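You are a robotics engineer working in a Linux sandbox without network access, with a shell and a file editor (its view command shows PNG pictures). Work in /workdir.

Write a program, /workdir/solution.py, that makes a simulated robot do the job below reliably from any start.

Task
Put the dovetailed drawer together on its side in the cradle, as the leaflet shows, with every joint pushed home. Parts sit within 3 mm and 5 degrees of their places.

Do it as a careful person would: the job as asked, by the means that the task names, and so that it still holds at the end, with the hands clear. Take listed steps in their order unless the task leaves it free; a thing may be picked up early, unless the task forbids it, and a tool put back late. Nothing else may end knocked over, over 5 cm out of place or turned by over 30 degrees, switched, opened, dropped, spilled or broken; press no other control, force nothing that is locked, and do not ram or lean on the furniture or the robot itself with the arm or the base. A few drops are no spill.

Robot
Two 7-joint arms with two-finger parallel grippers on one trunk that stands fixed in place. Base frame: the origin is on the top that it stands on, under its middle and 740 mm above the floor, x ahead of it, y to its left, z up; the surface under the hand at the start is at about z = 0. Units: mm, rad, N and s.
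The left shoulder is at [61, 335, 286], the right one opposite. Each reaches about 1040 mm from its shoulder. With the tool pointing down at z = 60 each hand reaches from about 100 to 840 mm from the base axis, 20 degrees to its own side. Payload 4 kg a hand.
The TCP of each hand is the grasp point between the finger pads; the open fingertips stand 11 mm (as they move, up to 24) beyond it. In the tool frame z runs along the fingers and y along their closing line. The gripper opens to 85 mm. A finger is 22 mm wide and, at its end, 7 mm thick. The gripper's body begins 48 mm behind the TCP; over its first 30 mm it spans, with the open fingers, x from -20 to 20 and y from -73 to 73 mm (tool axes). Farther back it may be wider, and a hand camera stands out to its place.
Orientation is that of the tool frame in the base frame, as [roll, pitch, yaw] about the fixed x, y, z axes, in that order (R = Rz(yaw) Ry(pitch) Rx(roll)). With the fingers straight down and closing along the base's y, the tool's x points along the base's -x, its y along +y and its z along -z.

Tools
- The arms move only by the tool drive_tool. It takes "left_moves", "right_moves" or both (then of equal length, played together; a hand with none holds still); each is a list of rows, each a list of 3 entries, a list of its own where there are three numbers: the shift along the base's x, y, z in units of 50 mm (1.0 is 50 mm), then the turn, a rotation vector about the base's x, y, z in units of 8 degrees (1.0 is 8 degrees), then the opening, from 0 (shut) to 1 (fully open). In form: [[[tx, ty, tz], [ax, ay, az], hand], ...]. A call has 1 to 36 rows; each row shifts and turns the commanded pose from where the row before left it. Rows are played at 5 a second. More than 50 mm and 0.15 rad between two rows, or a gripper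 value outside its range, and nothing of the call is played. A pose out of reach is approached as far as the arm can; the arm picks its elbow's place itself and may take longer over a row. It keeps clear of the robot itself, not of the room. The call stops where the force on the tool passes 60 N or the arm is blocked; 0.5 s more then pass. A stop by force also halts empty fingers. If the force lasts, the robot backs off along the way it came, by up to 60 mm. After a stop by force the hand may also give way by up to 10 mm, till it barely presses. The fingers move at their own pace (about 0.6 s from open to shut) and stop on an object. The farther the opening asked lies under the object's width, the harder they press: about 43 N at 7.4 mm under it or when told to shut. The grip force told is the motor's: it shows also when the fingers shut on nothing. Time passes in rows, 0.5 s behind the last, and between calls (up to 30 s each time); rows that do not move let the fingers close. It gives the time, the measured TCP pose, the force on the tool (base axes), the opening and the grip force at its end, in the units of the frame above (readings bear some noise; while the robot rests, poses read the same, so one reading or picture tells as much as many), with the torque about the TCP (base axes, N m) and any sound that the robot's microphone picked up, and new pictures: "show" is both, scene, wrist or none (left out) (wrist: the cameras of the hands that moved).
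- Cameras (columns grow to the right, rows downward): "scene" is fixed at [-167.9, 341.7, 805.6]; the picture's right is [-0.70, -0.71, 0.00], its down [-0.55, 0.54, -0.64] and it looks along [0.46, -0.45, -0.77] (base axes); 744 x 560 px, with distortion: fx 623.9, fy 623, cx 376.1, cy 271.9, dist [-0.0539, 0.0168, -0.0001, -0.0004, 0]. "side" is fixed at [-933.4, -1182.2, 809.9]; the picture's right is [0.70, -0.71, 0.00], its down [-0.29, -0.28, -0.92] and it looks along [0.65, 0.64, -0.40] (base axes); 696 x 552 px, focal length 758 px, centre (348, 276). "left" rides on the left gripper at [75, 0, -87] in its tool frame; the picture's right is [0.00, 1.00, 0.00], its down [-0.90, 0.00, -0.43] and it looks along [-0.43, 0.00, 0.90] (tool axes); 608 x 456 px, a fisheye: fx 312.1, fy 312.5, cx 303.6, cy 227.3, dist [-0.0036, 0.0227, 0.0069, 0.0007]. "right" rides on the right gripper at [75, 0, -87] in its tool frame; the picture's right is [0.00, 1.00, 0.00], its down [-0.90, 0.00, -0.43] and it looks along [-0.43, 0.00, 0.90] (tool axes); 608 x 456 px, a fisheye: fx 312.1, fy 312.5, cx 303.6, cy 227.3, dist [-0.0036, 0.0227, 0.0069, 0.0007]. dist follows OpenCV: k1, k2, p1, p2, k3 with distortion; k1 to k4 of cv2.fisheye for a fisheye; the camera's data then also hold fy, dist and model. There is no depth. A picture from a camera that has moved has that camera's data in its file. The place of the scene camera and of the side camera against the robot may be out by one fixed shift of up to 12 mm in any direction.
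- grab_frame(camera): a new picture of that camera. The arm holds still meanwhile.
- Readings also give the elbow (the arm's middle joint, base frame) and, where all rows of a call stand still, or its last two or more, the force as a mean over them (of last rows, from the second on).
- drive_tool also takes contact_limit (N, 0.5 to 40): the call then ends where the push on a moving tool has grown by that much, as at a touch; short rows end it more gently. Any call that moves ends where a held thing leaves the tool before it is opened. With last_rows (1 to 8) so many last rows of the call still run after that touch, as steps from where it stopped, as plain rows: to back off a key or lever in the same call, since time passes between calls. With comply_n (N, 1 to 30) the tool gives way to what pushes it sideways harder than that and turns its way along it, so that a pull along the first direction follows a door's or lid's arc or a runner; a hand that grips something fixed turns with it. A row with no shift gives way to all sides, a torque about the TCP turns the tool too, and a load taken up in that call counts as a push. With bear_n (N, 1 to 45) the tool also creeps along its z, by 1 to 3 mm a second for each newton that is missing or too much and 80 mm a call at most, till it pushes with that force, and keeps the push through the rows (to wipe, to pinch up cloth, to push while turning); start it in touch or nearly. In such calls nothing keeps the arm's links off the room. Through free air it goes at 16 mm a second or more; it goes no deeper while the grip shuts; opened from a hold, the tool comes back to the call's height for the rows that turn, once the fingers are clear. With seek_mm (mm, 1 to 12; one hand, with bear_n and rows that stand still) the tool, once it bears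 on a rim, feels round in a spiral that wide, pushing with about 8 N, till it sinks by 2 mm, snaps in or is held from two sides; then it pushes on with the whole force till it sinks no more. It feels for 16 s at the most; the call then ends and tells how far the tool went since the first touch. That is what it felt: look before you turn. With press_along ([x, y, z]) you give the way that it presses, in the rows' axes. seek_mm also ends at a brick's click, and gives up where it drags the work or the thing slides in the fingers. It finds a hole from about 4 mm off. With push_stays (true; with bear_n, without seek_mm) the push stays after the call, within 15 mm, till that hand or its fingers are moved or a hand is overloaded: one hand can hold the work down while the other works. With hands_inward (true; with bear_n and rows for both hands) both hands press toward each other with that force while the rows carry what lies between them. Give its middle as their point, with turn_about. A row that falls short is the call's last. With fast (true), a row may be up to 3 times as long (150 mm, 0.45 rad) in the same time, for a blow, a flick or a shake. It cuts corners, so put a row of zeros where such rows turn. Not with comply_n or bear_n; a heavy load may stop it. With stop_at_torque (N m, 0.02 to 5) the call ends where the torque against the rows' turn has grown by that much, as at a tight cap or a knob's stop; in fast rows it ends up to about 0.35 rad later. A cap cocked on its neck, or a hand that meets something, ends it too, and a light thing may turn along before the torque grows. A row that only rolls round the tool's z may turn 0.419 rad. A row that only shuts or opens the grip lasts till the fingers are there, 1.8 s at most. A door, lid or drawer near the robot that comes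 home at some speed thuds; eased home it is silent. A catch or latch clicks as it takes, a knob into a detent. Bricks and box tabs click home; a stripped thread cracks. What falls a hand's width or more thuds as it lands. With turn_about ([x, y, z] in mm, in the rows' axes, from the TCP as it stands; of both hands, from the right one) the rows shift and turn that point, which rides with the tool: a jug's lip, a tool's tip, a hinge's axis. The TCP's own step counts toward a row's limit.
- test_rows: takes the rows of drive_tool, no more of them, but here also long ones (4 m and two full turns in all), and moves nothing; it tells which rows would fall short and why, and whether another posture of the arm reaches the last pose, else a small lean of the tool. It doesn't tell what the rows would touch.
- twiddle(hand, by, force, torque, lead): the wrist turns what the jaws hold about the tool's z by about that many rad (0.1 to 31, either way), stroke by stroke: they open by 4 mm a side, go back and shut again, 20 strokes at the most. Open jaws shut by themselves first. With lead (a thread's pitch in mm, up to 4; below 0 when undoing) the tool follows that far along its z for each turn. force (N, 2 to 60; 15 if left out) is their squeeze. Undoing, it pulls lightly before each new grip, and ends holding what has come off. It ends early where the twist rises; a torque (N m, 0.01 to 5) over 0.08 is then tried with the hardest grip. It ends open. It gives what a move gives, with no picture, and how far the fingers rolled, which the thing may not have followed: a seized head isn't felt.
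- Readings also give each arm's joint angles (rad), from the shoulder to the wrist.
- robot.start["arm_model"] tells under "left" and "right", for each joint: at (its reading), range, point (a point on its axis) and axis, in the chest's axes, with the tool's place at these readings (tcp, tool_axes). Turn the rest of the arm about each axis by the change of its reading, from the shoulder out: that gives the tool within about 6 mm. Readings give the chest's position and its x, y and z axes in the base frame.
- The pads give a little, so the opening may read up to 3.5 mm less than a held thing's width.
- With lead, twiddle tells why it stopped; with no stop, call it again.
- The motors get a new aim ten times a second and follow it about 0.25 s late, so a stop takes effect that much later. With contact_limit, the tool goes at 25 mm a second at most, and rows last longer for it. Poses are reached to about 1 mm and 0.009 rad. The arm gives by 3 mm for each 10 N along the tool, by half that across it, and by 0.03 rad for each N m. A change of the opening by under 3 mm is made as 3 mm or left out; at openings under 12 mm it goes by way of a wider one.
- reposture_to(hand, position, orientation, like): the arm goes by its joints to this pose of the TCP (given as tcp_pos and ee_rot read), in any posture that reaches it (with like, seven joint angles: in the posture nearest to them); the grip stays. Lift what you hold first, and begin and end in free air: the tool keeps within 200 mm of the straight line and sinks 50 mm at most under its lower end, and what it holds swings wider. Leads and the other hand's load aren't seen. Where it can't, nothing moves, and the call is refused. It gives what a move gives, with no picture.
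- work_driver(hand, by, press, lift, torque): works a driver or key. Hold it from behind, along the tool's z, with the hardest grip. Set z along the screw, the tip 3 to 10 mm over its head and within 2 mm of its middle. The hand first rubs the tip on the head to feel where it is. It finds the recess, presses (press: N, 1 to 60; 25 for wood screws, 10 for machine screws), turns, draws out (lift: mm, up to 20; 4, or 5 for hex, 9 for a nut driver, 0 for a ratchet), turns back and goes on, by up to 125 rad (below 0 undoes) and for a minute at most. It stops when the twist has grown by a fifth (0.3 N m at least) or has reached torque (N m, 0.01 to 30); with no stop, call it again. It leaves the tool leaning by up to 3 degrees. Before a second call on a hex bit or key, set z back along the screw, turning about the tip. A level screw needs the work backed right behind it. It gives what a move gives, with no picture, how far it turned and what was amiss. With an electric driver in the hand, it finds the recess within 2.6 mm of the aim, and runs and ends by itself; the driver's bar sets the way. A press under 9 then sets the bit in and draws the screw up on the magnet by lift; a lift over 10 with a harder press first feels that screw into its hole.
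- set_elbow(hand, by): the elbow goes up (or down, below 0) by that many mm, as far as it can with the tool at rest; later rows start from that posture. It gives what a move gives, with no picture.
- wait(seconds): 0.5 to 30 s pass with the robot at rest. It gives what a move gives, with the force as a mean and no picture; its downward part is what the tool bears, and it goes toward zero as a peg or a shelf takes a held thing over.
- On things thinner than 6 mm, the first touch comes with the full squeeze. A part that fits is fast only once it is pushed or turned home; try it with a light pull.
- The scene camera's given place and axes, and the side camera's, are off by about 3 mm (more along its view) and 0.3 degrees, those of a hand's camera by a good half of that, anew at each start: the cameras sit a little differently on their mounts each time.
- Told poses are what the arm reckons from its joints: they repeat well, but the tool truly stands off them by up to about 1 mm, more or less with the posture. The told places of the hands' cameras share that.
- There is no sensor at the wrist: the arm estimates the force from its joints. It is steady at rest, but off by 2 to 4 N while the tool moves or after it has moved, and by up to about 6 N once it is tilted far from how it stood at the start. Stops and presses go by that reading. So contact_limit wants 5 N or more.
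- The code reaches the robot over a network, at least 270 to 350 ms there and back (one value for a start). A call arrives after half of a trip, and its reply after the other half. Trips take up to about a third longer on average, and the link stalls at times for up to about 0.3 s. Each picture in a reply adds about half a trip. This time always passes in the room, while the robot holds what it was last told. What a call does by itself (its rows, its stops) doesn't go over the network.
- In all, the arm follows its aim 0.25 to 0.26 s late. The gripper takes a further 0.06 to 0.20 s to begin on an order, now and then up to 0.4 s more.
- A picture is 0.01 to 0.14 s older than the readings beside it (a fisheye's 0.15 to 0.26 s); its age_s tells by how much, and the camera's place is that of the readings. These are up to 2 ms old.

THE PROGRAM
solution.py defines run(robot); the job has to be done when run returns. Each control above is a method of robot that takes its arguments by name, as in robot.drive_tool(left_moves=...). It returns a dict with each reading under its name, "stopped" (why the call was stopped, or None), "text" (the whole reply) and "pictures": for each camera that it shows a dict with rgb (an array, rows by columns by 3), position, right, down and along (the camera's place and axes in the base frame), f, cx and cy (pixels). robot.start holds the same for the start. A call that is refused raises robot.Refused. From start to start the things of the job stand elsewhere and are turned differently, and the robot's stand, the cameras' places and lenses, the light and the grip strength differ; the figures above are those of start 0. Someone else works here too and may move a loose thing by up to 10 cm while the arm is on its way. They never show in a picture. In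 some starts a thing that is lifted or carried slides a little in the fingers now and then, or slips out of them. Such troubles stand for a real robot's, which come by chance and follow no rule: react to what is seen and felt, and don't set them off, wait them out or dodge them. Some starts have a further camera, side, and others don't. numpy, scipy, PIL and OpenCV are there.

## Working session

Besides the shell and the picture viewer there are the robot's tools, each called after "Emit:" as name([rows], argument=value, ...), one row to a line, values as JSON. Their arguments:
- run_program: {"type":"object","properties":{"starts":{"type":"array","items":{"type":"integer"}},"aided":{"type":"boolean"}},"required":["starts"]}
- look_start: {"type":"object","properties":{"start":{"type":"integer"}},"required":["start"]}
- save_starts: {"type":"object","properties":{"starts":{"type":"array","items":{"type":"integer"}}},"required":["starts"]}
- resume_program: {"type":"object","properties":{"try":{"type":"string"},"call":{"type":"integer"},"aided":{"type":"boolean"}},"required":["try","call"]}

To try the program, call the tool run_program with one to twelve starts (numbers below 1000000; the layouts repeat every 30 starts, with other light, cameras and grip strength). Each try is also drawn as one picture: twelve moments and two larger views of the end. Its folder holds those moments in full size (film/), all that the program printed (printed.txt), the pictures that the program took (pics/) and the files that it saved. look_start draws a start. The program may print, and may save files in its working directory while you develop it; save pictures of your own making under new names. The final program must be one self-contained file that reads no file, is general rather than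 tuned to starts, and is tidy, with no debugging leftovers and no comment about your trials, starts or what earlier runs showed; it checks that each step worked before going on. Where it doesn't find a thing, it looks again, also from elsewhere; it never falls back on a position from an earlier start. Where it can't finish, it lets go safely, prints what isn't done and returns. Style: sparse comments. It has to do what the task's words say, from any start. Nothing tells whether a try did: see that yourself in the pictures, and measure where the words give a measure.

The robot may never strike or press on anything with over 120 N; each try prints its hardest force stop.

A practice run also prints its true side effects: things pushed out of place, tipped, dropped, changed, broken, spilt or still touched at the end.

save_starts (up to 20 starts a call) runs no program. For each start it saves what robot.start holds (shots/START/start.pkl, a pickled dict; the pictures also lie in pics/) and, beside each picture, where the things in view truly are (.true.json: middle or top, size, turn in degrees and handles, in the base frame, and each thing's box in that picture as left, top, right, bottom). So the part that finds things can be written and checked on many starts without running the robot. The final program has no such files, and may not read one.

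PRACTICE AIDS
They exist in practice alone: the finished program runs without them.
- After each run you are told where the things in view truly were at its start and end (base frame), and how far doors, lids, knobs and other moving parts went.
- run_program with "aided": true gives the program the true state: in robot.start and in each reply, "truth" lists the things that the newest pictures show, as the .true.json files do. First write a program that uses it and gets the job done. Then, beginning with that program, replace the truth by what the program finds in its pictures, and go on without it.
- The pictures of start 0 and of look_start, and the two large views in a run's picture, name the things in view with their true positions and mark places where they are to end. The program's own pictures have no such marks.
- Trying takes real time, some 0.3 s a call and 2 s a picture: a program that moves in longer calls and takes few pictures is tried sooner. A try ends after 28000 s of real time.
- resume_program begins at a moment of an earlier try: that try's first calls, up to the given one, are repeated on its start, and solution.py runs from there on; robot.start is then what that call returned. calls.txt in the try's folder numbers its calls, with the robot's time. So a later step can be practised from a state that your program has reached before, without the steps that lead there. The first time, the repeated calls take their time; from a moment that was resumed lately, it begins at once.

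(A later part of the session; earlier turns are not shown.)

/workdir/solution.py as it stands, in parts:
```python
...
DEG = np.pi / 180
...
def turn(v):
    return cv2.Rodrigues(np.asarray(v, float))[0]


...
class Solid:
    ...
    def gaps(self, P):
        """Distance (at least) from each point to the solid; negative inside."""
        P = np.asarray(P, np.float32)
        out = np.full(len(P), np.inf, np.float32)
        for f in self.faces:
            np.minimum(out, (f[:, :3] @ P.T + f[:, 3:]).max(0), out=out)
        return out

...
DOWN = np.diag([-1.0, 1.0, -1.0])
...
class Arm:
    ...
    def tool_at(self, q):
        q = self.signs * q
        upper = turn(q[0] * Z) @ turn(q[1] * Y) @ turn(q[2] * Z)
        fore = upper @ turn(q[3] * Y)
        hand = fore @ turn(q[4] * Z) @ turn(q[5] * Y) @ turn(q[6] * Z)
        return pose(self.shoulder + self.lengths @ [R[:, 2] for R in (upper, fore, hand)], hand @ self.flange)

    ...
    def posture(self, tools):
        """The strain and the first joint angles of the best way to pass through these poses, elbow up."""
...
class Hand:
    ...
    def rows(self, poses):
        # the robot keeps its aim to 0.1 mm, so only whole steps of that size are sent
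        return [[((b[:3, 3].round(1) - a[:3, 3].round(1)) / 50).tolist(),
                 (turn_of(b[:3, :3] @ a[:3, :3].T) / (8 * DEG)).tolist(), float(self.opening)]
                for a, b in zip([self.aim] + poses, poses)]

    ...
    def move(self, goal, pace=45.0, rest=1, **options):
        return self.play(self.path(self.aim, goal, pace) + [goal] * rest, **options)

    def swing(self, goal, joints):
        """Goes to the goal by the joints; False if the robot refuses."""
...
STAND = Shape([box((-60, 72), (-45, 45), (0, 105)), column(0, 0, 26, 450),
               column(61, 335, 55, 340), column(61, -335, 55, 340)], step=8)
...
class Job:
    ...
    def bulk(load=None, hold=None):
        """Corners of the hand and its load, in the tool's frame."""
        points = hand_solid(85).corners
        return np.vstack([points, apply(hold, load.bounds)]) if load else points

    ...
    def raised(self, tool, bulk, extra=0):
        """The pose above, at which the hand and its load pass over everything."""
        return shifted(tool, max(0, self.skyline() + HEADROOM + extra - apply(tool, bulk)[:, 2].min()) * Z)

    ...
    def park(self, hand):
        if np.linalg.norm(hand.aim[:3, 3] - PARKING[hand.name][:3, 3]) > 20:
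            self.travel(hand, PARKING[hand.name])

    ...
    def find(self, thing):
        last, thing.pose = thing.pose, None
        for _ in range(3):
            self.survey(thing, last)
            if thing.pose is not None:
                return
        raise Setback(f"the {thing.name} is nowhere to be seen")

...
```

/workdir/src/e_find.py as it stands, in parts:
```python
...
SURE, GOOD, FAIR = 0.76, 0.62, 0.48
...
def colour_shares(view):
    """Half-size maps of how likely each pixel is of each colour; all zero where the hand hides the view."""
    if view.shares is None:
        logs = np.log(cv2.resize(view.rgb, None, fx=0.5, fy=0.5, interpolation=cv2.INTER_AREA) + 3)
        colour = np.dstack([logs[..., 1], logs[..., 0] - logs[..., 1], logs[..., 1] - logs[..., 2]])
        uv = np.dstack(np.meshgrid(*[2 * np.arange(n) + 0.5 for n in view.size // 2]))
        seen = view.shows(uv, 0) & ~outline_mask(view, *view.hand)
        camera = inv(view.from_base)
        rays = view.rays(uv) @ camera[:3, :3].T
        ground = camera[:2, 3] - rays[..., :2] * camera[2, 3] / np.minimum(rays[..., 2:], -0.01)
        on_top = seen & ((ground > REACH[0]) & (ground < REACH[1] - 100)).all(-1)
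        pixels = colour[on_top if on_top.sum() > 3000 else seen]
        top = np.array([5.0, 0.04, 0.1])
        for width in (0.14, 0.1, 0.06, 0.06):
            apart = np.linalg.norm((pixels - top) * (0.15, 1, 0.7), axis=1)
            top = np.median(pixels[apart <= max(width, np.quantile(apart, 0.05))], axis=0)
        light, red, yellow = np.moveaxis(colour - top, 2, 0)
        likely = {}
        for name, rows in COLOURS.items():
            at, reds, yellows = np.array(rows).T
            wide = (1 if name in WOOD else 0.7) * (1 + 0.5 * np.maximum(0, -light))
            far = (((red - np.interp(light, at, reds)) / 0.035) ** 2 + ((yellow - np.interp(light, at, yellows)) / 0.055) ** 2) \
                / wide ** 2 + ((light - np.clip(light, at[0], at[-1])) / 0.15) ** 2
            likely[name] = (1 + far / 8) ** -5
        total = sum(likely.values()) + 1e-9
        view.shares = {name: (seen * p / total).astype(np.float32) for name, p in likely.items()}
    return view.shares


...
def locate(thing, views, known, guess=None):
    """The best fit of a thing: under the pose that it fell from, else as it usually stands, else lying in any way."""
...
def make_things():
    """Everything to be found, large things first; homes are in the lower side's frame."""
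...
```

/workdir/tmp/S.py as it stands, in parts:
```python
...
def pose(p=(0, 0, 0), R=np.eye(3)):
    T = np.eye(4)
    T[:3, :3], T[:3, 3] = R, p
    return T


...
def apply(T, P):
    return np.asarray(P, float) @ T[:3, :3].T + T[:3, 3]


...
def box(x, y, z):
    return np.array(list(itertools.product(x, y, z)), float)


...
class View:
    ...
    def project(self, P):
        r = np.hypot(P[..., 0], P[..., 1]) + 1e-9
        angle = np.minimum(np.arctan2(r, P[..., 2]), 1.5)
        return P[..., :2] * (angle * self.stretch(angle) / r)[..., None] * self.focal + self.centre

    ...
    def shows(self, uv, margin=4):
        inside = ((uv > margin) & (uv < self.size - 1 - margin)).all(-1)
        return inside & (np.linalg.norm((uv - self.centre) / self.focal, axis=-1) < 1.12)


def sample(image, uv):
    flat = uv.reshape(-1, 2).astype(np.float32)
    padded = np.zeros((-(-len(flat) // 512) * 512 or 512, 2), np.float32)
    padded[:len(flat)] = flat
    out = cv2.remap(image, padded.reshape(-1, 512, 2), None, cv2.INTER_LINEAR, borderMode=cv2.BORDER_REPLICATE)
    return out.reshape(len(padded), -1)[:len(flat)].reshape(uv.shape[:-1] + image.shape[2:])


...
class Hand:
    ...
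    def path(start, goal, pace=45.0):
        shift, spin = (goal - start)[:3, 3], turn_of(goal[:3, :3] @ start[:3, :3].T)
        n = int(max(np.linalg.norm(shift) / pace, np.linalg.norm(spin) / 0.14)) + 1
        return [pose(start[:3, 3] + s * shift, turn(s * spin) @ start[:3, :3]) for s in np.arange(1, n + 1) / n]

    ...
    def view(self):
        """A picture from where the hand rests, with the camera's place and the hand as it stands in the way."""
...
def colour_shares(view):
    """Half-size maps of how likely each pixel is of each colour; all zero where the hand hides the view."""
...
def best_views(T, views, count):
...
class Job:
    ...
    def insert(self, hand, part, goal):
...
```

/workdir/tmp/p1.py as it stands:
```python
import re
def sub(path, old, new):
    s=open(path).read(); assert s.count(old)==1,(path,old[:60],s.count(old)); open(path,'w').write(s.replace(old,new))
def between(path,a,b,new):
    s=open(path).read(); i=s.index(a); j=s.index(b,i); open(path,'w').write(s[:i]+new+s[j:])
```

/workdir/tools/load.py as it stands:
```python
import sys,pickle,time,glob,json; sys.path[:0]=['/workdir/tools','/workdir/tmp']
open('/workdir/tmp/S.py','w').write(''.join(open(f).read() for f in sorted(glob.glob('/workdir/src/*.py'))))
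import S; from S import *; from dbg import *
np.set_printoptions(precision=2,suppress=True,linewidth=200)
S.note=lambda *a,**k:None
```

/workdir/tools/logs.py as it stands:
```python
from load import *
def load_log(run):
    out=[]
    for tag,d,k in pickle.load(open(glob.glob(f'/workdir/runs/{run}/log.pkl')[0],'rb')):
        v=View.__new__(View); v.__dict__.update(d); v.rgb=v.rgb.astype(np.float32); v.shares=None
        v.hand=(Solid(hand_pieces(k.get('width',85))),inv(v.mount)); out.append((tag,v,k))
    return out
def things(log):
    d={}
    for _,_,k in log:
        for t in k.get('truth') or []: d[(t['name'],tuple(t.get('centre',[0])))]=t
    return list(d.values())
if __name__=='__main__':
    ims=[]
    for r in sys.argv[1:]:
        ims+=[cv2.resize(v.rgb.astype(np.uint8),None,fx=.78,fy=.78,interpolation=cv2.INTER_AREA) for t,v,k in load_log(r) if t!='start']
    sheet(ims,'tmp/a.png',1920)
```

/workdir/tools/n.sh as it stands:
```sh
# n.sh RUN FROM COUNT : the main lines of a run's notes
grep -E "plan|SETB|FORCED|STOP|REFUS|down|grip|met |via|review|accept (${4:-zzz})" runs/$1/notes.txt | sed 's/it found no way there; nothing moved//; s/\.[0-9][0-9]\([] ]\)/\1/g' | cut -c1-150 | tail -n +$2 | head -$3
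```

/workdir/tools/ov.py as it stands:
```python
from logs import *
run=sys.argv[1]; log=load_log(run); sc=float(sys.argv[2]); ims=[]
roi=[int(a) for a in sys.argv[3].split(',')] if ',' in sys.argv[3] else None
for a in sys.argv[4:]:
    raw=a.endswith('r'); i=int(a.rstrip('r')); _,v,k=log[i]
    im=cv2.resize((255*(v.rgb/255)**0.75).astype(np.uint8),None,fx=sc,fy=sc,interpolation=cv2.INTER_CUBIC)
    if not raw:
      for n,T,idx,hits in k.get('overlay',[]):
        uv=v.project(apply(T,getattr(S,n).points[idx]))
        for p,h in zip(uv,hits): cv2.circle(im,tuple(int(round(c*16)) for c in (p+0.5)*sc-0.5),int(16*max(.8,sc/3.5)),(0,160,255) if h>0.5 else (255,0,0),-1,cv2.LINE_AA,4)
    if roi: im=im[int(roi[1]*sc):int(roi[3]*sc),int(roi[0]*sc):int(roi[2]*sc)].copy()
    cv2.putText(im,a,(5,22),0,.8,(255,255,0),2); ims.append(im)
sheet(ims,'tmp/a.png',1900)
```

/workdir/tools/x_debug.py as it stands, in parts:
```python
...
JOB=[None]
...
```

View /workdir/tmp/a.png

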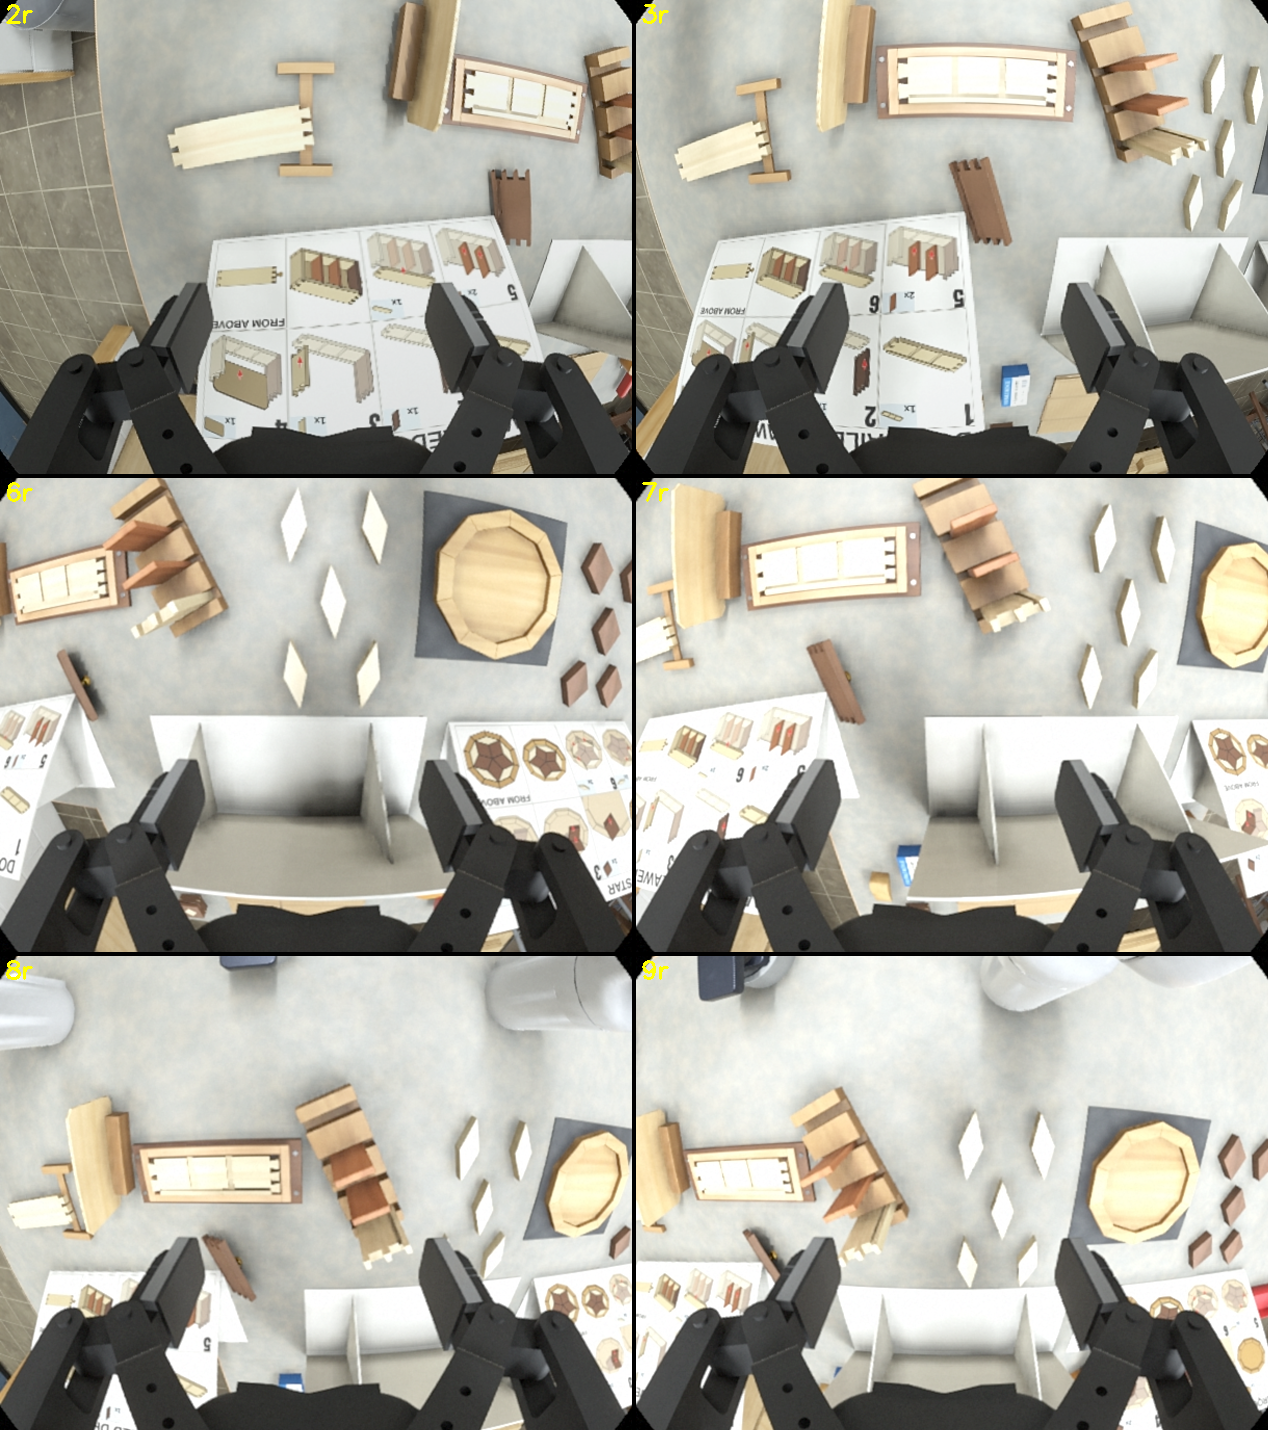

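```bash
cd /workdir; export OMP_NUM_THREADS=1 OPENBLAS_NUM_THREADS=1; cat > tools/t26.py <<'EOF'
from logs import *
import os
# colour classes on the cradle's patches in the survey views of every run
for run in sys.argv[1:]:
    log=load_log(run); views=[v for t,v,k in log[2:10]]
    low=[t['centre'] for t in things(log[:10]) if 'lower' in t['name']]
    if not low: continue
    T=pose(low[0]); out=[]
    for name,P in (('side',box(np.arange(-20,12,4),np.arange(-70,70,5),[6])),('rail',box([-35,35],np.arange(-90,90,5),[2])),('plate',box(np.arange(-25,25,4),[-116,116],[-6]))):
        acc={};rgb=[]
        for v in best_views(T,views,3):
            uv=v.project(apply(v.from_base@T,P)); ok=v.shows(uv); sh=colour_shares(v); rgb.append(sample(v.rgb,uv[ok]))
            for c in sh: acc[c]=acc.get(c,0)+sample(sh[c],uv[ok]/2).sum()
        tot=sum(acc.values()); out.append(name+' '+str(np.median(np.vstack(rgb),0).astype(int))+' '+' '.join('%s%d'%(c[:3],100*a/tot) for c,a in acc.items() if a/tot>.08))
    print(run,' | '.join(out))
EOF
python tools/t26.py $(ls runs | grep -E "^(011|012|022|025|026|027)")
```

```text
011_start33 side [243 221 178] map84 bee14 | rail [223 178 128] bee76 che20 | plate [132  92  76] bee16 wal77
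011_start38 side [221 203 166] map88 bee10 | rail [206 164 124] map12 bee70 che14 | plate [120  92  78] wal85
011_start40 side [254 252 218] gre26 map62 | rail [248 211 166] map10 bee84 | plate [139 109  92] bee12 wal81
011_start43 side [241 228 195] map89 | rail [227 190 146] bee88 | plate [127  93  80] bee10 wal84
011_start45 side [232 225 191] map79 bee15 | rail [213 185 141] bee87 | plate [114  90  80] bee13 wal82
011_start50 side [228 231 204] gre10 map68 bee17 | rail [209 193 158] map8 bee79 che11 | plate [131 114 104] bee12 wal80
011_start52 side [241 222 184] map89 bee8 | rail [219 179 133] bee86 che8 | plate [135 101  79] bee19 wal73
011_start54 side [234 220 172] map90 bee8 | rail [215 177 124] bee86 che8 | plate [133  99  76] bee20 wal67 che8
011_start56 side [239 228 196] gre21 map66 | rail [226 191 150] map19 bee76 | plate [140 112  98] bee15 wal76
011_start58 side [223 212 179] map86 bee11 | rail [209 176 135] bee83 | plate [129  99  82] bee16 wal73
012_start61 side [227 211 179] map90 bee9 | rail [207 169 130] bee80 che15 | plate [104  79  71] wal93
012_start66 side [254 253 230] gre23 whi34 map38 | rail [253 214 161] map40 bee57 | plate [167 126 100] bee13 wal80
022_start101 side [247 249 227] gre40 whi28 map29 | rail [244 215 169] map28 bee68 | plate [162 129 105] bee15 wal77
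022_start104 side [222 203 160] map86 bee12 | rail [202 162 118] bee80 che15 | plate [106  78  65] bee15 wal74
022_start92 side [251 250 221] gre25 map66 | rail [243 211 169] map16 bee80 | plate [161 129 111] bee22 wal72
022_start93 side [254 254 227] gre37 whi18 map40 | rail [253 221 171] map34 bee59 | plate [151 118  96] bee12 wal82
022_start94 side [242 225 191] map89 bee8 | rail [222 184 140] bee85 che9 | plate [122  95  77] bee17 wal74
022_start95 side [225 223 194] gre26 whi29 map40 | rail [221 188 143] map32 bee59 | plate [145 111  90] bee20 wal72
022_start97 side [236 221 189] map83 bee16 | rail [217 181 141] bee80 che15 | plate [132 101  89] bee8 wal85
022_start99 side [252 240 205] gre22 map67 | rail [244 206 163] map14 bee83 | plate [159 121 102] bee22 wal67
025_start101 side [247 249 226] gre40 whi28 map29 | rail [245 216 170] map26 bee70 | plate [161 128 106] bee15 wal77
025_start103 side [253 254 252] gre62 whi31 | rail [253 242 203] gre29 map50 bee17 | plate [175 132 105] bee20 wal72
025_start104 side [223 203 161] map87 bee12 | rail [202 162 119] bee80 che15 | plate [105  79  64] bee15 wal74
025_start114 side [254 250 226] gre24 whi45 map27 | rail [254 218 165] map56 bee39 | plate [182 131 104] bee25 wal62
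025_start92 side [251 250 222] gre25 map65 | rail [242 210 167] map15 bee81 | plate [160 129 111] bee20 wal74
025_start94 side [242 225 191] map89 bee8 | rail [215 180 137] bee84 che10 | plate [121  94  76] bee18 wal74
025_start95 side [225 223 194] gre27 whi30 map39 | rail [222 190 144] map31 bee61 | plate [146 110  88] bee21 wal72
025_start97 side [237 222 189] map83 bee16 | rail [215 180 141] bee82 che14 | plate [131 102  89] bee9 wal84
026_start103 side [253 253 252] gre62 whi31 | rail [253 242 205] gre26 map54 bee15 | plate [175 133 106] bee20 wal72
026_start105 side [253 252 212] gre14 map76 | rail [250 208 155] map10 bee85 | plate [131  97  81] wal93
026_start114 side [254 250 226] gre24 whi45 map28 | rail [254 217 165] map57 bee37 | plate [182 131 103] bee25 wal64
026_start120 side [254 252 214] map81 bee10 | rail [238 204 157] bee81 che14 | plate [138 105  87] bee17 wal73
026_start92 side [251 250 222] gre25 map65 | rail [244 212 169] map15 bee81 | plate [163 129 112] bee20 wal73
026_start94 side [242 225 191] map89 bee8 | rail [221 183 141] bee85 che8 | plate [123  95  76] bee19 wal72
027_start121 side [252 231 189] map91 | rail [233 190 141] bee88 | plate [122  91  72] wal90
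027_start126 side [252 243 202] gre13 whi25 map55 | rail [231 198 150] map29 bee61 | plate [146 117  97] bee15 wal77
027_start128 side [254 246 202] gre9 whi22 map65 | rail [247 202 149] map33 bee60 | plate [156 120 100] bee12 wal78
027_start133 side [254 254 249] gre66 whi9 map22 | rail [253 234 191] map55 bee41 | plate [162 126 107] bee10 wal85
027_start144 side [249 229 191] whi28 map63 | rail [227 184 137] map34 bee59 | plate [141 100  81] bee24 wal63 che9
```

```bash
cd /workdir; export OMP_NUM_THREADS=1 OPENBLAS_NUM_THREADS=1; grep -h "accept cradle" runs/02*/notes.txt | awk '{print $8}' | sort | tr '\n' ' '; echo; cat tools/t21.py; bash tools/n.sh 027_start126 1 60 back | grep -v grip | cut -c1-140 | tail -32
```

```text
m0.26 m0.26 m0.32 m0.32 m0.48 m0.75 m0.75 m0.79 m0.80 m0.81 m0.81 m0.81 m0.81 m0.82 m0.82 m0.82 m0.82 m0.82 m0.82 m0.82 m0.82 m0.82 m0.82 m0.82 m0.82 m0.83 m0.83 m0.83 m0.84 m0.84 m0.85 
from logs import *
for run in sys.argv[1:]:
    log=load_log(run); idx=sorted({int(l.split()[1][1:]) for l in open(f'runs/{run}/notes.txt') if ' review ' in l})[:2]
    for i in idx:
        views=[log[i-1][1],log[i][1]]; th=make_things(); k=log[i][2]
        for n,(p,f) in k['things'].items(): th[n].pose,th[n].fitted=p,f
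        fitted=[th[n] for n in ORDER if th[n].fitted]
        c=th['cradle']; f=fit_pose(c,c.pose,views,fitted,[1.5,1.5,.7,.002,.002,.004]); frame=f.pose
        for p in fitted: p.pose=frame@p.home
        for p in fitted[-1:]:
            kn=[t for t in th.values() if t is not p and t.pose is not None]
            print(run,p.name,[round(fit_pose(p,p.pose@fl,views,kn,[.5,.8,2,.02,.003,.008]).evidence) for fl in HALF_TURNS])
    # first survey: flips of standing boards
    views=[v for t,v,k in log[2:10]]; k=log[10][2]; th=make_things()
    for n,(p,f) in k['things'].items(): th[n].pose=p
    for n in ('front','back','upper side'):
        p=th[n]; kn=[t for t in th.values() if t is not p and t.pose is not None]
        print('    survey',n,'up %.1f'%p.pose[2,2],[round(refine(p,p.pose@fl,best_views(p.pose,views,4),kn).evidence) for fl in HALF_TURNS])
#87 v30 accept back ok=True fit=q0 c0 m0 n240 pose=[421 202 67 | -0 -1 1450]
#88 v31 accept back ok=True fit=q0 c0 m0 n476 pose=[421 202 67 | 0 -1 1452]
#94 v31 FORCED back f=1.10
#96 v31 SETBACK the back slipped out of the fingers 
#120 v42 accept back ok=True fit=q0 c0 m0 n2131 pose=[482 169 24 | 1507 1259 950]
#123 v44 review front fit=q0 c0 m0 n857 off=[-0 1 -1 | -6 -1 4] ok=True leans=False
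#123 v44 plan back hand=left span=56 direct=False start=[486 169 39 | 25 278 -177] end=[190 -184 20 | 0 -0 0]
#125 v45 accept back ok=True fit=q0 c0 m0 n496 pose=[495 167 22 | 1573 1206 1010]
#126 v46 accept back ok=True fit=q0 c0 m0 n857 pose=[495 167 21 | 1502 1250 964]
#135 v47 down back off=[-0 0 -0 | 0 -0 2] f=[-1.2 -0.1  2.1]
#149 v50 accept back ok=False fit=q0 c0 m0 n1429 pose=[190 -184 7 | 1225 1204 1222]
#149 v50 SETBACK the back didn't stay where it was put 
#170 v61 accept back ok=True fit=q0 c0 m0 n1995 pose=[190 -183 6 | 1219 1203 1219]
#172 v63 review front fit=q0 c0 m0 n854 off=[-0 0 -1 | -5 -1 4] ok=True leans=False
#172 v63 plan back hand=left span=56 direct=False start=[160 -183 20 | 12 786 6] end=[177 -71 29 | 206 -767 496]
#179 v64 accept back ok=True fit=q0 c0 m0 n390 pose=[191 -183 5 | 1226 1205 1220]
#180 v65 accept back ok=True fit=q0 c0 m0 n687 pose=[191 -183 5 | 1220 1203 1220]
#184 v65 SETBACK the back slipped out of the fingers 
#213 v76 accept back ok=False fit=q0 c0 m0 n1290 pose=[539 -235 66 | 1461 656 -948]
#235 v87 accept back ok=False fit=q0 c0 m0 n1201 pose=[545 -182 59 | 307 -231 -2035]
#260 v98 accept back ok=False fit=q0 c0 m0 n1605 pose=[541 -181 60 | -296 -275 1053]
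#260 v98 SETBACK the back is nowhere to be seen 
#262 v100 review front fit=q0 c0 m0 n856 off=[-0 0 -1 | -5 -1 4] ok=True leans=False
#277 v108 accept back ok=False fit=q0 c0 m0 n1864 pose=[558 -163 58 | -1593 2426 -309]
#295 v116 accept back ok=False fit=q0 c0 m0 n1983 pose=[546 -163 59 | -250 -161 1054]
#312 v124 accept back ok=False fit=q0 c0 m0 n1973 pose=[547 -162 59 | -271 -165 1024]
#312 v124 SETBACK the back is nowhere to be seen 
#315 v126 review front fit=q0 c0 m0 n853 off=[-0 1 -1 | -7 -2 3] ok=True leans=False
#333 v134 accept back ok=False fit=q0 c0 m0 n1306 pose=[552 -166 65 | 1179 2080 -1175]
#351 v142 accept back ok=False fit=q0 c0 m0 n1763 pose=[558 -167 54 | 1701 -1423 693]
#368 v150 accept back ok=False fit=q0 c0 m0 n1637 pose=[563 -163 44 | 2399 1562 369]
#368 v150 SETBACK the back is nowhere to be seen 
```

```bash
cd /workdir; export OMP_NUM_THREADS=1 OPENBLAS_NUM_THREADS=1; grep -E "v(50|61|64|65|76) accept (back|upper|board)" runs/027_start126/notes.txt | cut -c1-150;  python tools/ov.py 027_start126 1.04 x 48r 49r 50r 68r 74r 76r
```

```text
#149 v50 accept back ok=False fit=q0.85 c0.27 m0.33 n1429 pose=[190.37 -184.04 7.25 | 1225 1204 1222]
#170 v61 accept board rest ok=True fit=q0.86 c0.84 m0.86 n1181 pose=[371.26 -275.20 5.57 | 5 -1 -3141]
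#170 v61 accept upper side ok=True fit=q0.81 c0.62 m0.71 n1827 pose=[272.72 -387.84 7.21 | 3 4 -2334]
#170 v61 accept back ok=True fit=q0.85 c0.50 m0.60 n1995 pose=[190.57 -183.74 6.23 | 1219 1203 1219]
#179 v64 accept back ok=True fit=q0.88 c0.74 m0.88 n390 pose=[191.25 -183.71 5.31 | 1226 1205 1220]
#180 v65 accept back ok=True fit=q0.87 c0.74 m0.87 n687 pose=[191.26 -183.72 5.53 | 1220 1203 1220]
#213 v76 accept upper side ok=True fit=q0.87 c0.56 m0.70 n1851 pose=[273.31 -387.79 7.44 | 8 4 -2334]
#213 v76 accept board rest ok=True fit=q0.87 c0.84 m0.87 n1199 pose=[370.80 -274.77 6.47 | 5 -1 -3141]
#213 v76 accept back ok=False fit=q0.42 c0.75 m0.42 n1290 pose=[539.33 -235.71 66.16 | 1461 656 -948]
```

View /workdir/tmp/a.png

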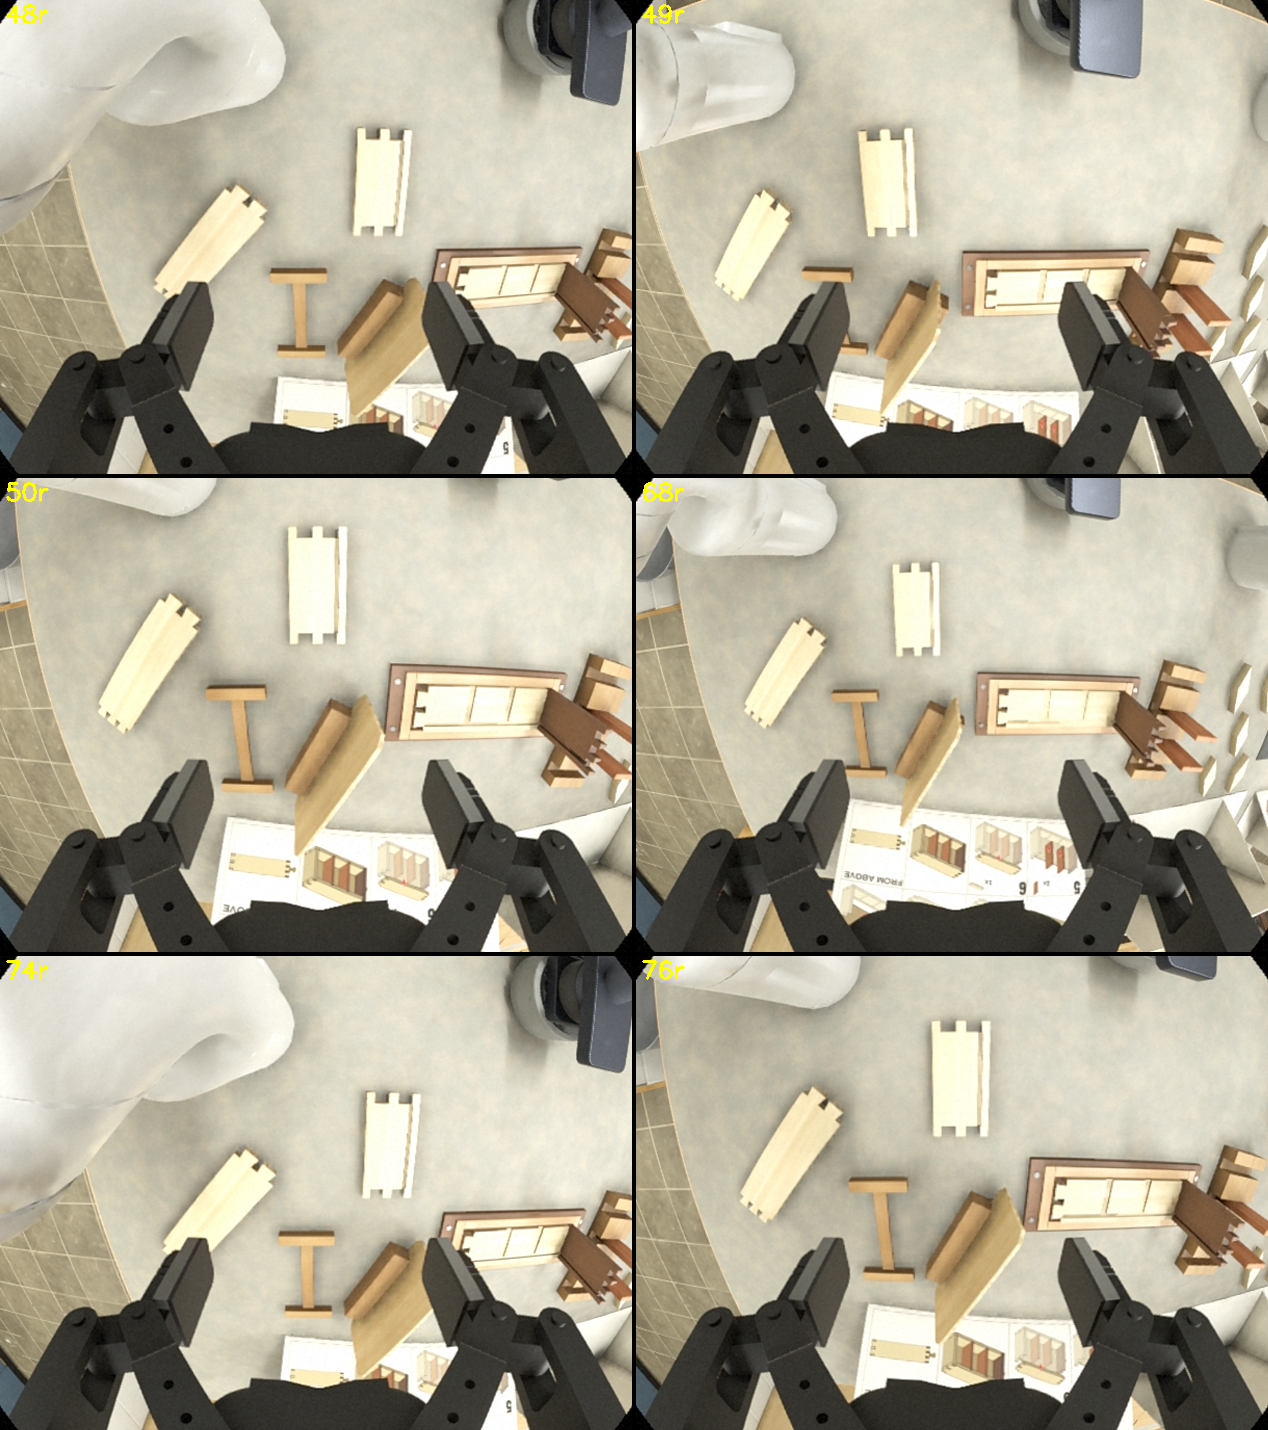

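```bash
cd /workdir; export OMP_NUM_THREADS=1 OPENBLAS_NUM_THREADS=1; cp -r src tmp/bak3; cat > tmp/p3.py <<'EOF'
import sys; sys.path.insert(0,'/workdir/tmp')
from p1 import *
sub('src/e_find.py','''        logs = np.log(cv2.resize(view.rgb, None, fx=0.5, fy=0.5, interpolation=cv2.INTER_AREA) + 3)
''','''        rgb = cv2.resize(view.rgb, None, fx=0.5, fy=0.5, interpolation=cv2.INTER_AREA)
        logs = np.log(rgb + 3)
''')
sub('src/e_find.py','''        view.shares = {name: (seen * p / total).astype(np.float32) for name, p in likely.items()}
''','''        # burnt-out pixels have lost most of their hue: they are pale wood or paper
        burnt = np.clip((rgb[..., 1] - 238) / 10, 0, 1)
        pale = np.interp(rgb[..., 1] - rgb[..., 2], (0, 25), (0.55, 1))
        view.shares = {name: (seen * ((1 - burnt) * p / total + burnt * {"maple": pale, "white": 1 - pale}.get(name, 0))).astype(np.float32)
                       for name, p in likely.items()}
''')
EOF
python tmp/p3.py; cat > tools/t27.py <<'EOF'
# first survey, offline: merit and error of each thing
from logs import *
from multiprocessing import Pool
NAMES={'cradle':'lower drawer side','bottom':'drawer bottom','first divider':'divider','second divider':'divider','upper side':'upper drawer side','back':'drawer back','front':'drawer front'}
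def one(run):
    log=load_log(run); views=[v for t,v,k in log[2:10]]; tr=things(log[:10]); th=make_things(); out=[]; t0=time.time()
    for n,t in th.items():
        f=locate(t,views,[k for k in th.values() if k.pose is not None])
        if f is None: out.append(n[:5]+' NONE'); continue
        if f.merit>(FAIR if t.loose or n=='cradle' else .3): t.pose=f.pose
        e=min([np.linalg.norm(np.array(x['centre'])-f.pose[:3,3]) for x in tr if x['name']==NAMES.get(n,n)],default=-1)
        out.append('%d'%(100*f.merit)+('' if e<4 else '(%s %d)'%(n[:5],e)))
    return run[9:]+' '+' '.join(out)+' %ds'%(time.time()-t0)
if __name__=='__main__':
    with Pool(2) as p:
        for r in p.imap(one,sys.argv[1:]): print(r,flush=True)
EOF
python tools/t27.py 026_start103 026_start114 027_start133 027_start144 027_start126 025_start101 012_start66 022_start93 025_start95 026_start105 026_start120 027_start128 025_start92 011_start40 011_start50 011_start56
```

```text
103 75 74 62 76 87 83 85 83 59(front 9) 39(board 73) 41s
114 79 67 68 83 83 80 88 77 81(front 9) 82 17s
133 78 65 72 88 85 82 91 80 77(front 9) 84 20s
144 81 72 72 88 81 77 91 80 83(front 11) 86 16s
126 82 73 72 86 84 79 83 76 79(front 8) 83 14s
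101 82 75 69 83 84 82 86 80 80(front 10) board NONE 18s
66 83 69 73 88 81 76 84 75 76(front 8) 83 15s
93 81 67 71 77 81 77 88 75 83(front 10) 23(board 869) 17s
95 80 57 70 82 77 75 86 70 79(front 9) 79 18s
105 82 71 72(botto 4) 82 85 78 89 87 77(front 10) 83 15s
120 80 75 72 87 84 85 91 88 82(front 9) 88 12s
128 83 68 75 85 83 79 92 84 81(front 8) 81 12s
92 82 66 78 86 80 79 86 72 83(front 10) board NONE 15s
40 80 73 68 84 85 81 82 83 80(front 10) 85 13s
50 82 59 76 88 81 79 87 84 74(front 9) 83 20s
56 79 64 77 84 78 76 76 79 77(front 10) 80 12s
```

```bash
cd /workdir; grep -h -E "plan|SETB|STOP|REFUS|via|FORCED|swing" runs/027_start144/notes.txt | sed 's/it found no way there; nothing moved//' | cut -c1-175 | head -60
```

```text
#3 v1 swing left extra=0 t=18.80
#5 v1 swing right extra=0 t=36.80
#7 v2 swing right extra=0 t=55.10
#10 v4 swing right extra=0 t=74.80
#13 v5 swing left extra=0 t=95.70
#15 v6 swing left extra=0 t=101.90
#18 v8 swing left extra=0 t=109.20
#19 v9 plan front hand=right span=12.00 direct=False start=[197.50 187.49 46.19 | -7 4 -845] end=[174.88 34.18 46.29 | 0 0 -1047]
#20 v9 swing left extra=0 t=147.30
#22 v9 swing right extra=90 t=159.80
#29 v11 FORCED front f=0.28
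#31 v11 SETBACK the front slipped out of the fingers 
#33 v11 swing right extra=0 t=189.30
#35 v12 swing right extra=0 t=207.20
#38 v14 swing right extra=0 t=226.60
#41 v15 swing left extra=0 t=247.30
#43 v16 swing left extra=0 t=253.60
#45 v17 swing left extra=0 t=257.50
#47 v18 swing left extra=0 t=262.10
#49 v19 swing left extra=0 t=266.90
#53 v20 swing left extra=135 t=273.40
#55 v22 plan front hand=right span=12.00 direct=True start=[250.81 126.66 42.04 | 436 982 -768] end=[305.35 58.45 114.99 | -4 -526 -1]
#56 v22 swing left extra=0 t=298.10
#58 v22 swing right extra=0 t=314.90
#68 v24 swing right extra=90 t=337.00
#85 v27 swing right extra=0 t=373.40
#87 v29 plan front hand=left span=12.00 direct=False start=[319.82 59.64 119.44 | 811 3 3030] end=[122.68 -89.01 28.00 | 1333 357 -2309]
#91 v29 swing right extra=135 t=397.60
#93 v29 swing left extra=0 t=406.40
#102 v31 REFUSED  
#104 v31 REFUSED  
#106 v31 REFUSED  
#106 v31 via left share=0.50 y=-14.34 spin=-2.72
#107 v31 swing left extra=0 t=428.20
#110 v31 REFUSED  
#112 v31 REFUSED  
#114 v31 REFUSED  
#114 v31 via left share=0.25 y=44.50 spin=-2.63
#116 v31 REFUSED  
#118 v31 REFUSED  
#120 v31 REFUSED  
#122 v31 REFUSED  
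#122 v31 via left share=0.75 y=-34.23 spin=-2.56
#125 v31 REFUSED  
#127 v31 REFUSED  
#129 v31 REFUSED  
#129 v31 SETBACK the place for the front is out of reach 
#130 v31 REFUSED  
#131 v31 REFUSED  
#132 v31 REFUSED  
#133 v31 REFUSED  
#133 v31 via left share=0.50 y=-6.98 spin=-2.51
#136 v31 REFUSED  
#138 v31 REFUSED  
#140 v31 REFUSED  
#140 v31 via left share=0.25 y=48.37 spin=-2.47
#142 v31 REFUSED  
#144 v31 REFUSED  
#146 v31 REFUSED  
#148 v31 REFUSED  
```

```bash
cd /workdir; for r in 133 128 121; do echo == $r; grep -h -B4 -E "SETBACK .*out of reach" runs/027_start$r/notes.txt | grep -E "plan|SETB|STOP|REFUS|via|swing" | sed 's/it found no way there; nothing moved//' | cut -c1-175 | head -14; done
```

```text
== 133
#1132 v251 via right share=0.75 y=-334.05 spin=1.56
#1133 v251 STOP out of reach f=[0.8 1.6 0.3]
#1134 v251 STOP out of reach f=[0.8 1.6 0.3]
#1135 v251 STOP out of reach f=[ 0.  -0.1  0.1]
#1135 v251 SETBACK the left hand was stopped on its way: out of reach 
#1137 v251 STOP out of reach f=[ 0.7  1.5 -0.2]
#1139 v251 STOP out of reach f=[-0.4  2.3 -0.1]
#1139 v251 via right share=0.50 y=223.85 spin=-0.05
#1140 v251 STOP out of reach f=[-0.3  2.3 -0.1]
#1140 v251 SETBACK the right hand was stopped on its way: out of reach 
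#1142 v251 STOP out of reach f=[-0.3  2.3 -0.2]
#1143 v251 STOP out of reach f=[-0.3  2.3 -0.2]
#1143 v251 via right share=0.50 y=223.90 spin=-0.06
#1144 v251 STOP out of reach f=[-0.3  2.3 -0.2]
== 128
#313 v103 swing left extra=0 t=1146.10
#315 v104 swing left extra=0 t=1150.70
#319 v105 swing left extra=135 t=1157.00
#320 v105 STOP out of reach f=[-0.5 -2.6  1.4]
#320 v105 SETBACK the left hand was stopped on its way: out of reach 
== 121
#375 v109 REFUSED  
#376 v109 REFUSED  
#378 v109 REFUSED  
#380 v109 REFUSED  
#380 v109 SETBACK the back is out of reach 
```

```bash
cd /workdir; grep -h REFUSED runs/*/notes.txt | cut -d' ' -f4- | sort | uniq -c; grep -c REFUSED runs/02[5-7]*/notes.txt | tr '\n' ' ' | sed 's/runs\///g; s/\/notes.txt//g'; echo; grep -h TEST runs/*/notes.txt | cut -d' ' -f4- | sed 's/[0-9]\+/N/g' | sort | uniq -c | sort -rn | head -5 | cut -c1-480; python - <<'EOF'
import pickle
s=pickle.load(open('/workdir/shots/0/start.pkl','rb'))
print(s['arm_model']['left']['range'])
EOF
grep -h -A3 "STOP out of reach" runs/027_start133/notes.txt | head -3; head -c 600 runs/027_start133/calls.txt | head -3
```

```text
    272 it found no way there; nothing moved 
025_start101:0 025_start103:0 025_start104:0 025_start114:0 025_start92:0 025_start94:0 025_start95:0 025_start97:0 026_start103:35 026_start105:1 026_start114:0 026_start120:0 026_start92:0 026_start94:0 027_start121:11 027_start126:0 027_start128:0 027_start133:156 027_start144:69 
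      7 left hand would fall short: row N (row N: joint N, N at its end (N is at the shoulder); short by N.N mm and N.N rad; another posture of the arm reaches the last pose) 
      6 left hand would fall short: row N (row N: joint N at its end (N is at the shoulder); short by N.N mm and N.N rad; another posture of the arm reaches the last pose) 
      5 left hand would fall short: row N, N (row N: joint N at its end (N is at the shoulder); short by N.N mm and N.N rad; another posture of the arm reaches the last pose) 
      2 right hand would fall short: row N (row N: the arm would meet the other arm; short by N.N mm and N.N rad; no clear posture reaches the last pose from here; it does with the tool turned by [N.N, -N.N, -N.N] rad about the base axes) 
      2 left hand would fall short: row N, N, N, N (row N: joint N, N at its end (N is at the shoulder); short by N.N mm and N.N rad; another posture of the arm reaches the last pose) 
[[-3.05433, 3.05433], [-2.19911, 2.19911], [-3.05433, 3.05433], [0.03491, 2.53073], [-3.05433, 3.05433], [-2.04204, 2.04204], [-3.05433, 3.05433]]
#930 v251 STOP out of reach f=[0.7 1.  0.2]
#930 v251 via right share=0.50 y=-148.10 spin=3.13
#931 v251 STOP out of reach f=[0.9 1.6 0.2]
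1 1.3 s drive_tool
2 2.9 s drive_tool
3 18.5 s reposture_to
```

```bash
cd /workdir; export OMP_NUM_THREADS=1 OPENBLAS_NUM_THREADS=1; cat > tools/e6.py <<'EOF'

def short(r):
    t=r['text']; i=t.find('(')
    return 'ok' if 'short' not in t else t[i:i+230].replace('(1 is at the shoulder)','').replace('\n',' ')
def run(robot):
    job=JOB[0]=Job(robot); rng=np.random.default_rng(SEED); f=open('stress.txt','w'); rec=[]
    for h in job.hands: h.move(pose([*h.aim[:2,3],340],h.aim[:3,:3]))
    for hand in job.hands:
        for o in job.hands:
            if o is not hand: job.park(o)
        side=np.sign(hand.arm.shoulder[1]); n=0; bulk=job.bulk()
        while n<45:
            low=pose([rng.uniform(130,430),side*rng.uniform(-200,380),rng.uniform(20,110)],turn(rng.uniform(-np.pi,np.pi)*Z)@turn(rng.choice([0,30,45,45,60,-30,-45,-45,-60])*DEG*Y)@DOWN)
            end=job.raised(low,bulk,45); strain,q=hand.arm.posture([end,low])
            if q is None or STAND.gaps(apply(low,bulk)).min()<15 or apply(end,bulk)[:,0].max()>500: continue
            n+=1; q0=hand.joints.copy()
            ok=hand.swing(end,q); how='swing' if ok else ''
            if not ok:
                how='T:'+short(robot.test_rows(**{hand.name+'_moves':hand.rows([end])}))
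                k=int(np.abs(q-q0).max()/0.8)+2
                for i in range(1,k+1):
                    qi=q0+(q-q0)*i/k; T=job.raised(hand.arm.tool_at(qi),bulk,45) if i<k else end
                    ok=hand.swing(T,qi); how+=' +' if ok else ' -'
            down=short(robot.test_rows(**{hand.name+'_moves':hand.rows(hand.path(end,low))})) if ok else ''
            rec.append((hand.name,q0,q,low,end,ok,how,down,hand.joints.copy()))
            if how!='swing' or down!='ok' or np.abs(hand.joints-q).max()>0.4:
                print(hand.name,low[:3,3].round(),low[:3,2],'s%.1f'%strain,'q0',q0.round(1),'q',q.round(1),how,'| off %.1f'%np.abs(hand.joints-q).max(),'| down',down,file=f,flush=True)
    pickle.dump(rec,open('rec.pkl','wb'))
EOF
(cat src/*.py tools/x_debug.py; echo SEED=1; cat tools/e6.py) > solution.py
```

```text
(no output)
```

Emit:
run_program(starts=[0], aided=true)

```text
start 0: the program ran to its end; ended at 671 s after 190 calls; force stops 0; side effects: parcel leaflet was pushed out of place; picture: runs/031_start0/film.png
truly, at the start (base frame, mm): drawer front middle [370.0, 121.0, 60.0], turned 49.0 degrees; drawer back middle [241.0, 146.0, 68.0], turned 3.0 degrees; drawer bottom middle [256.0, -271.0, 60.0], turned 20.0 degrees; divider middle [141.0, 141.0, 60.0], turned 3.0 degrees; divider middle [191.0, 143.0, 60.0], turned 3.0 degrees; upper drawer side middle [172.0, -435.0, 6.0], turned 102.0 degrees; drawer leaflet middle [533.0, -220.0, 133.0], turned -97.0 degrees; carton leaflet middle [531.0, 255.0, 133.0], turned 90.0 degrees; panel block middle [256.0, -273.0, 15.0], turned -70.0 degrees; board rest middle [270.0, -375.0, 7.0], turned -90.0 degrees; slim diamond middle [370.0, 275.0, 10.0], turned -83.0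 degrees; lower drawer side middle [220.0, -80.0, 15.0], turned -90.0 degrees; slim diamond middle [370.0, 370.0, 10.0], turned -99.0 degrees; slim diamond middle [275.0, 322.0, 10.0], turned -86.0 degrees; slotted block middle [166.0, 142.0, 15.0], turned 3.0 degrees; slim diamond middle [180.0, 275.0, 10.0], turned -96.0 degrees
truly, at the end (base frame, mm): drawer front middle [370.0, 121.0, 60.0], turned 49.0 degrees; drawer back middle [241.0, 146.0, 68.0], turned 3.0 degrees; drawer bottom middle [256.0, -271.0, 60.0], turned 20.0 degrees; divider middle [141.0, 141.0, 60.0], turned 3.0 degrees; divider middle [191.0, 143.0, 60.0], turned 3.0 degrees; upper drawer side middle [172.0, -435.0, 6.0], turned 102.0 degrees; lower drawer side middle [220.0, -80.0, 15.0], turned -90.0 degrees; panel block middle [256.0, -273.0, 15.0], turned -70.0 degrees; drawer leaflet middle [533.0, -220.0, 133.0], turned -97.0 degrees; board rest middle [270.0, -375.0, 7.0], turned -90.0 degrees; slotted block middle [166.0, 142.0, 15.0], turned 3.0 degrees
truly, parts that move: brown carton back top flap turns from 90 (shut) to 0 (open) degrees: 0 at the start, 0 to 0 on the way, 0 at the end
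```

```bash
cd /workdir; cut -c1-420 runs/031_start0/stress.txt | sed 's/  */ /g'
```

```text
right [342. 21. 66.] [ 0.05 -0.71 -0.71] s0.5 q0 [ 1.9 0.2 -0.1 2.3 0.5 1.3 0.4] q [ 1.1 0.9 -0. 1. 0.4 1.9 0.5] T:ok + + + | off 0.0 | down ok
```

```bash
cd /workdir; export OMP_NUM_THREADS=1 OPENBLAS_NUM_THREADS=1; python - <<'EOF'
import json,glob
seen=set()
for f in glob.glob('shots/0/**/*.true.json',recursive=True):
    d=json.load(open(f))
    for t in (d if isinstance(d,list) else d.get('things',[])):
        if 'leaflet' in t['name'] and t['name'] not in seen: seen.add(t['name']); print(t['name'],t.get('centre'),t.get('size'))
EOF
for r in 026_start103 027_start133; do grep -h -E "plan|SETB|REFUS|via|STOP" runs/$r/notes.txt | sed 's/it found no way there; nothing moved//' | cut -d' ' -f3- | cut -c1-150 | uniq -c | grep -B1 -E "REFUS|STOP" | head -12; done
```

```text
drawer leaflet [533.0, -220.0, 133.0] [420.0, 193.0, 265.0]
carton leaflet [531.0, 255.0, 133.0] [420.0, 193.0, 265.0]
      1 plan front hand=right span=12.00 direct=False start=[499.57 -46.71 34.43 | -774 -620 510] end=[195.33 200.00 29.12 | -1571 0 2721]
      5 REFUSED  
      1 SETBACK the place for the front is out of reach 
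      6 REFUSED  
      1 SETBACK the place for the front is out of reach 
      6 REFUSED  
      1 SETBACK the place for the front is out of reach 
      6 REFUSED  
      1 SETBACK the place for the front is out of reach 
      6 REFUSED  
      1 SETBACK the place for the front is out of reach 
      6 REFUSED  
      1 via right share=0.50 y=-128.16 spin=0.11
      1 STOP out of reach f=[0.7 1.  0.2]
      1 via right share=0.50 y=-148.10 spin=3.13
      1 STOP out of reach f=[0.9 1.6 0.2]
      1 STOP out of reach f=[0.8 1.7 0.3]
      1 via right share=0.25 y=37.85 spin=-1.58
      1 STOP out of reach f=[0.9 1.6 0.2]
      1 STOP out of reach f=[0.9 1.7 0.2]
      1 via right share=0.75 y=-334.05 spin=1.56
      2 STOP out of reach f=[0.8 1.7 0.2]
      4 REFUSED  
      1 via left share=0.50 y=302.00 spin=3.14
```

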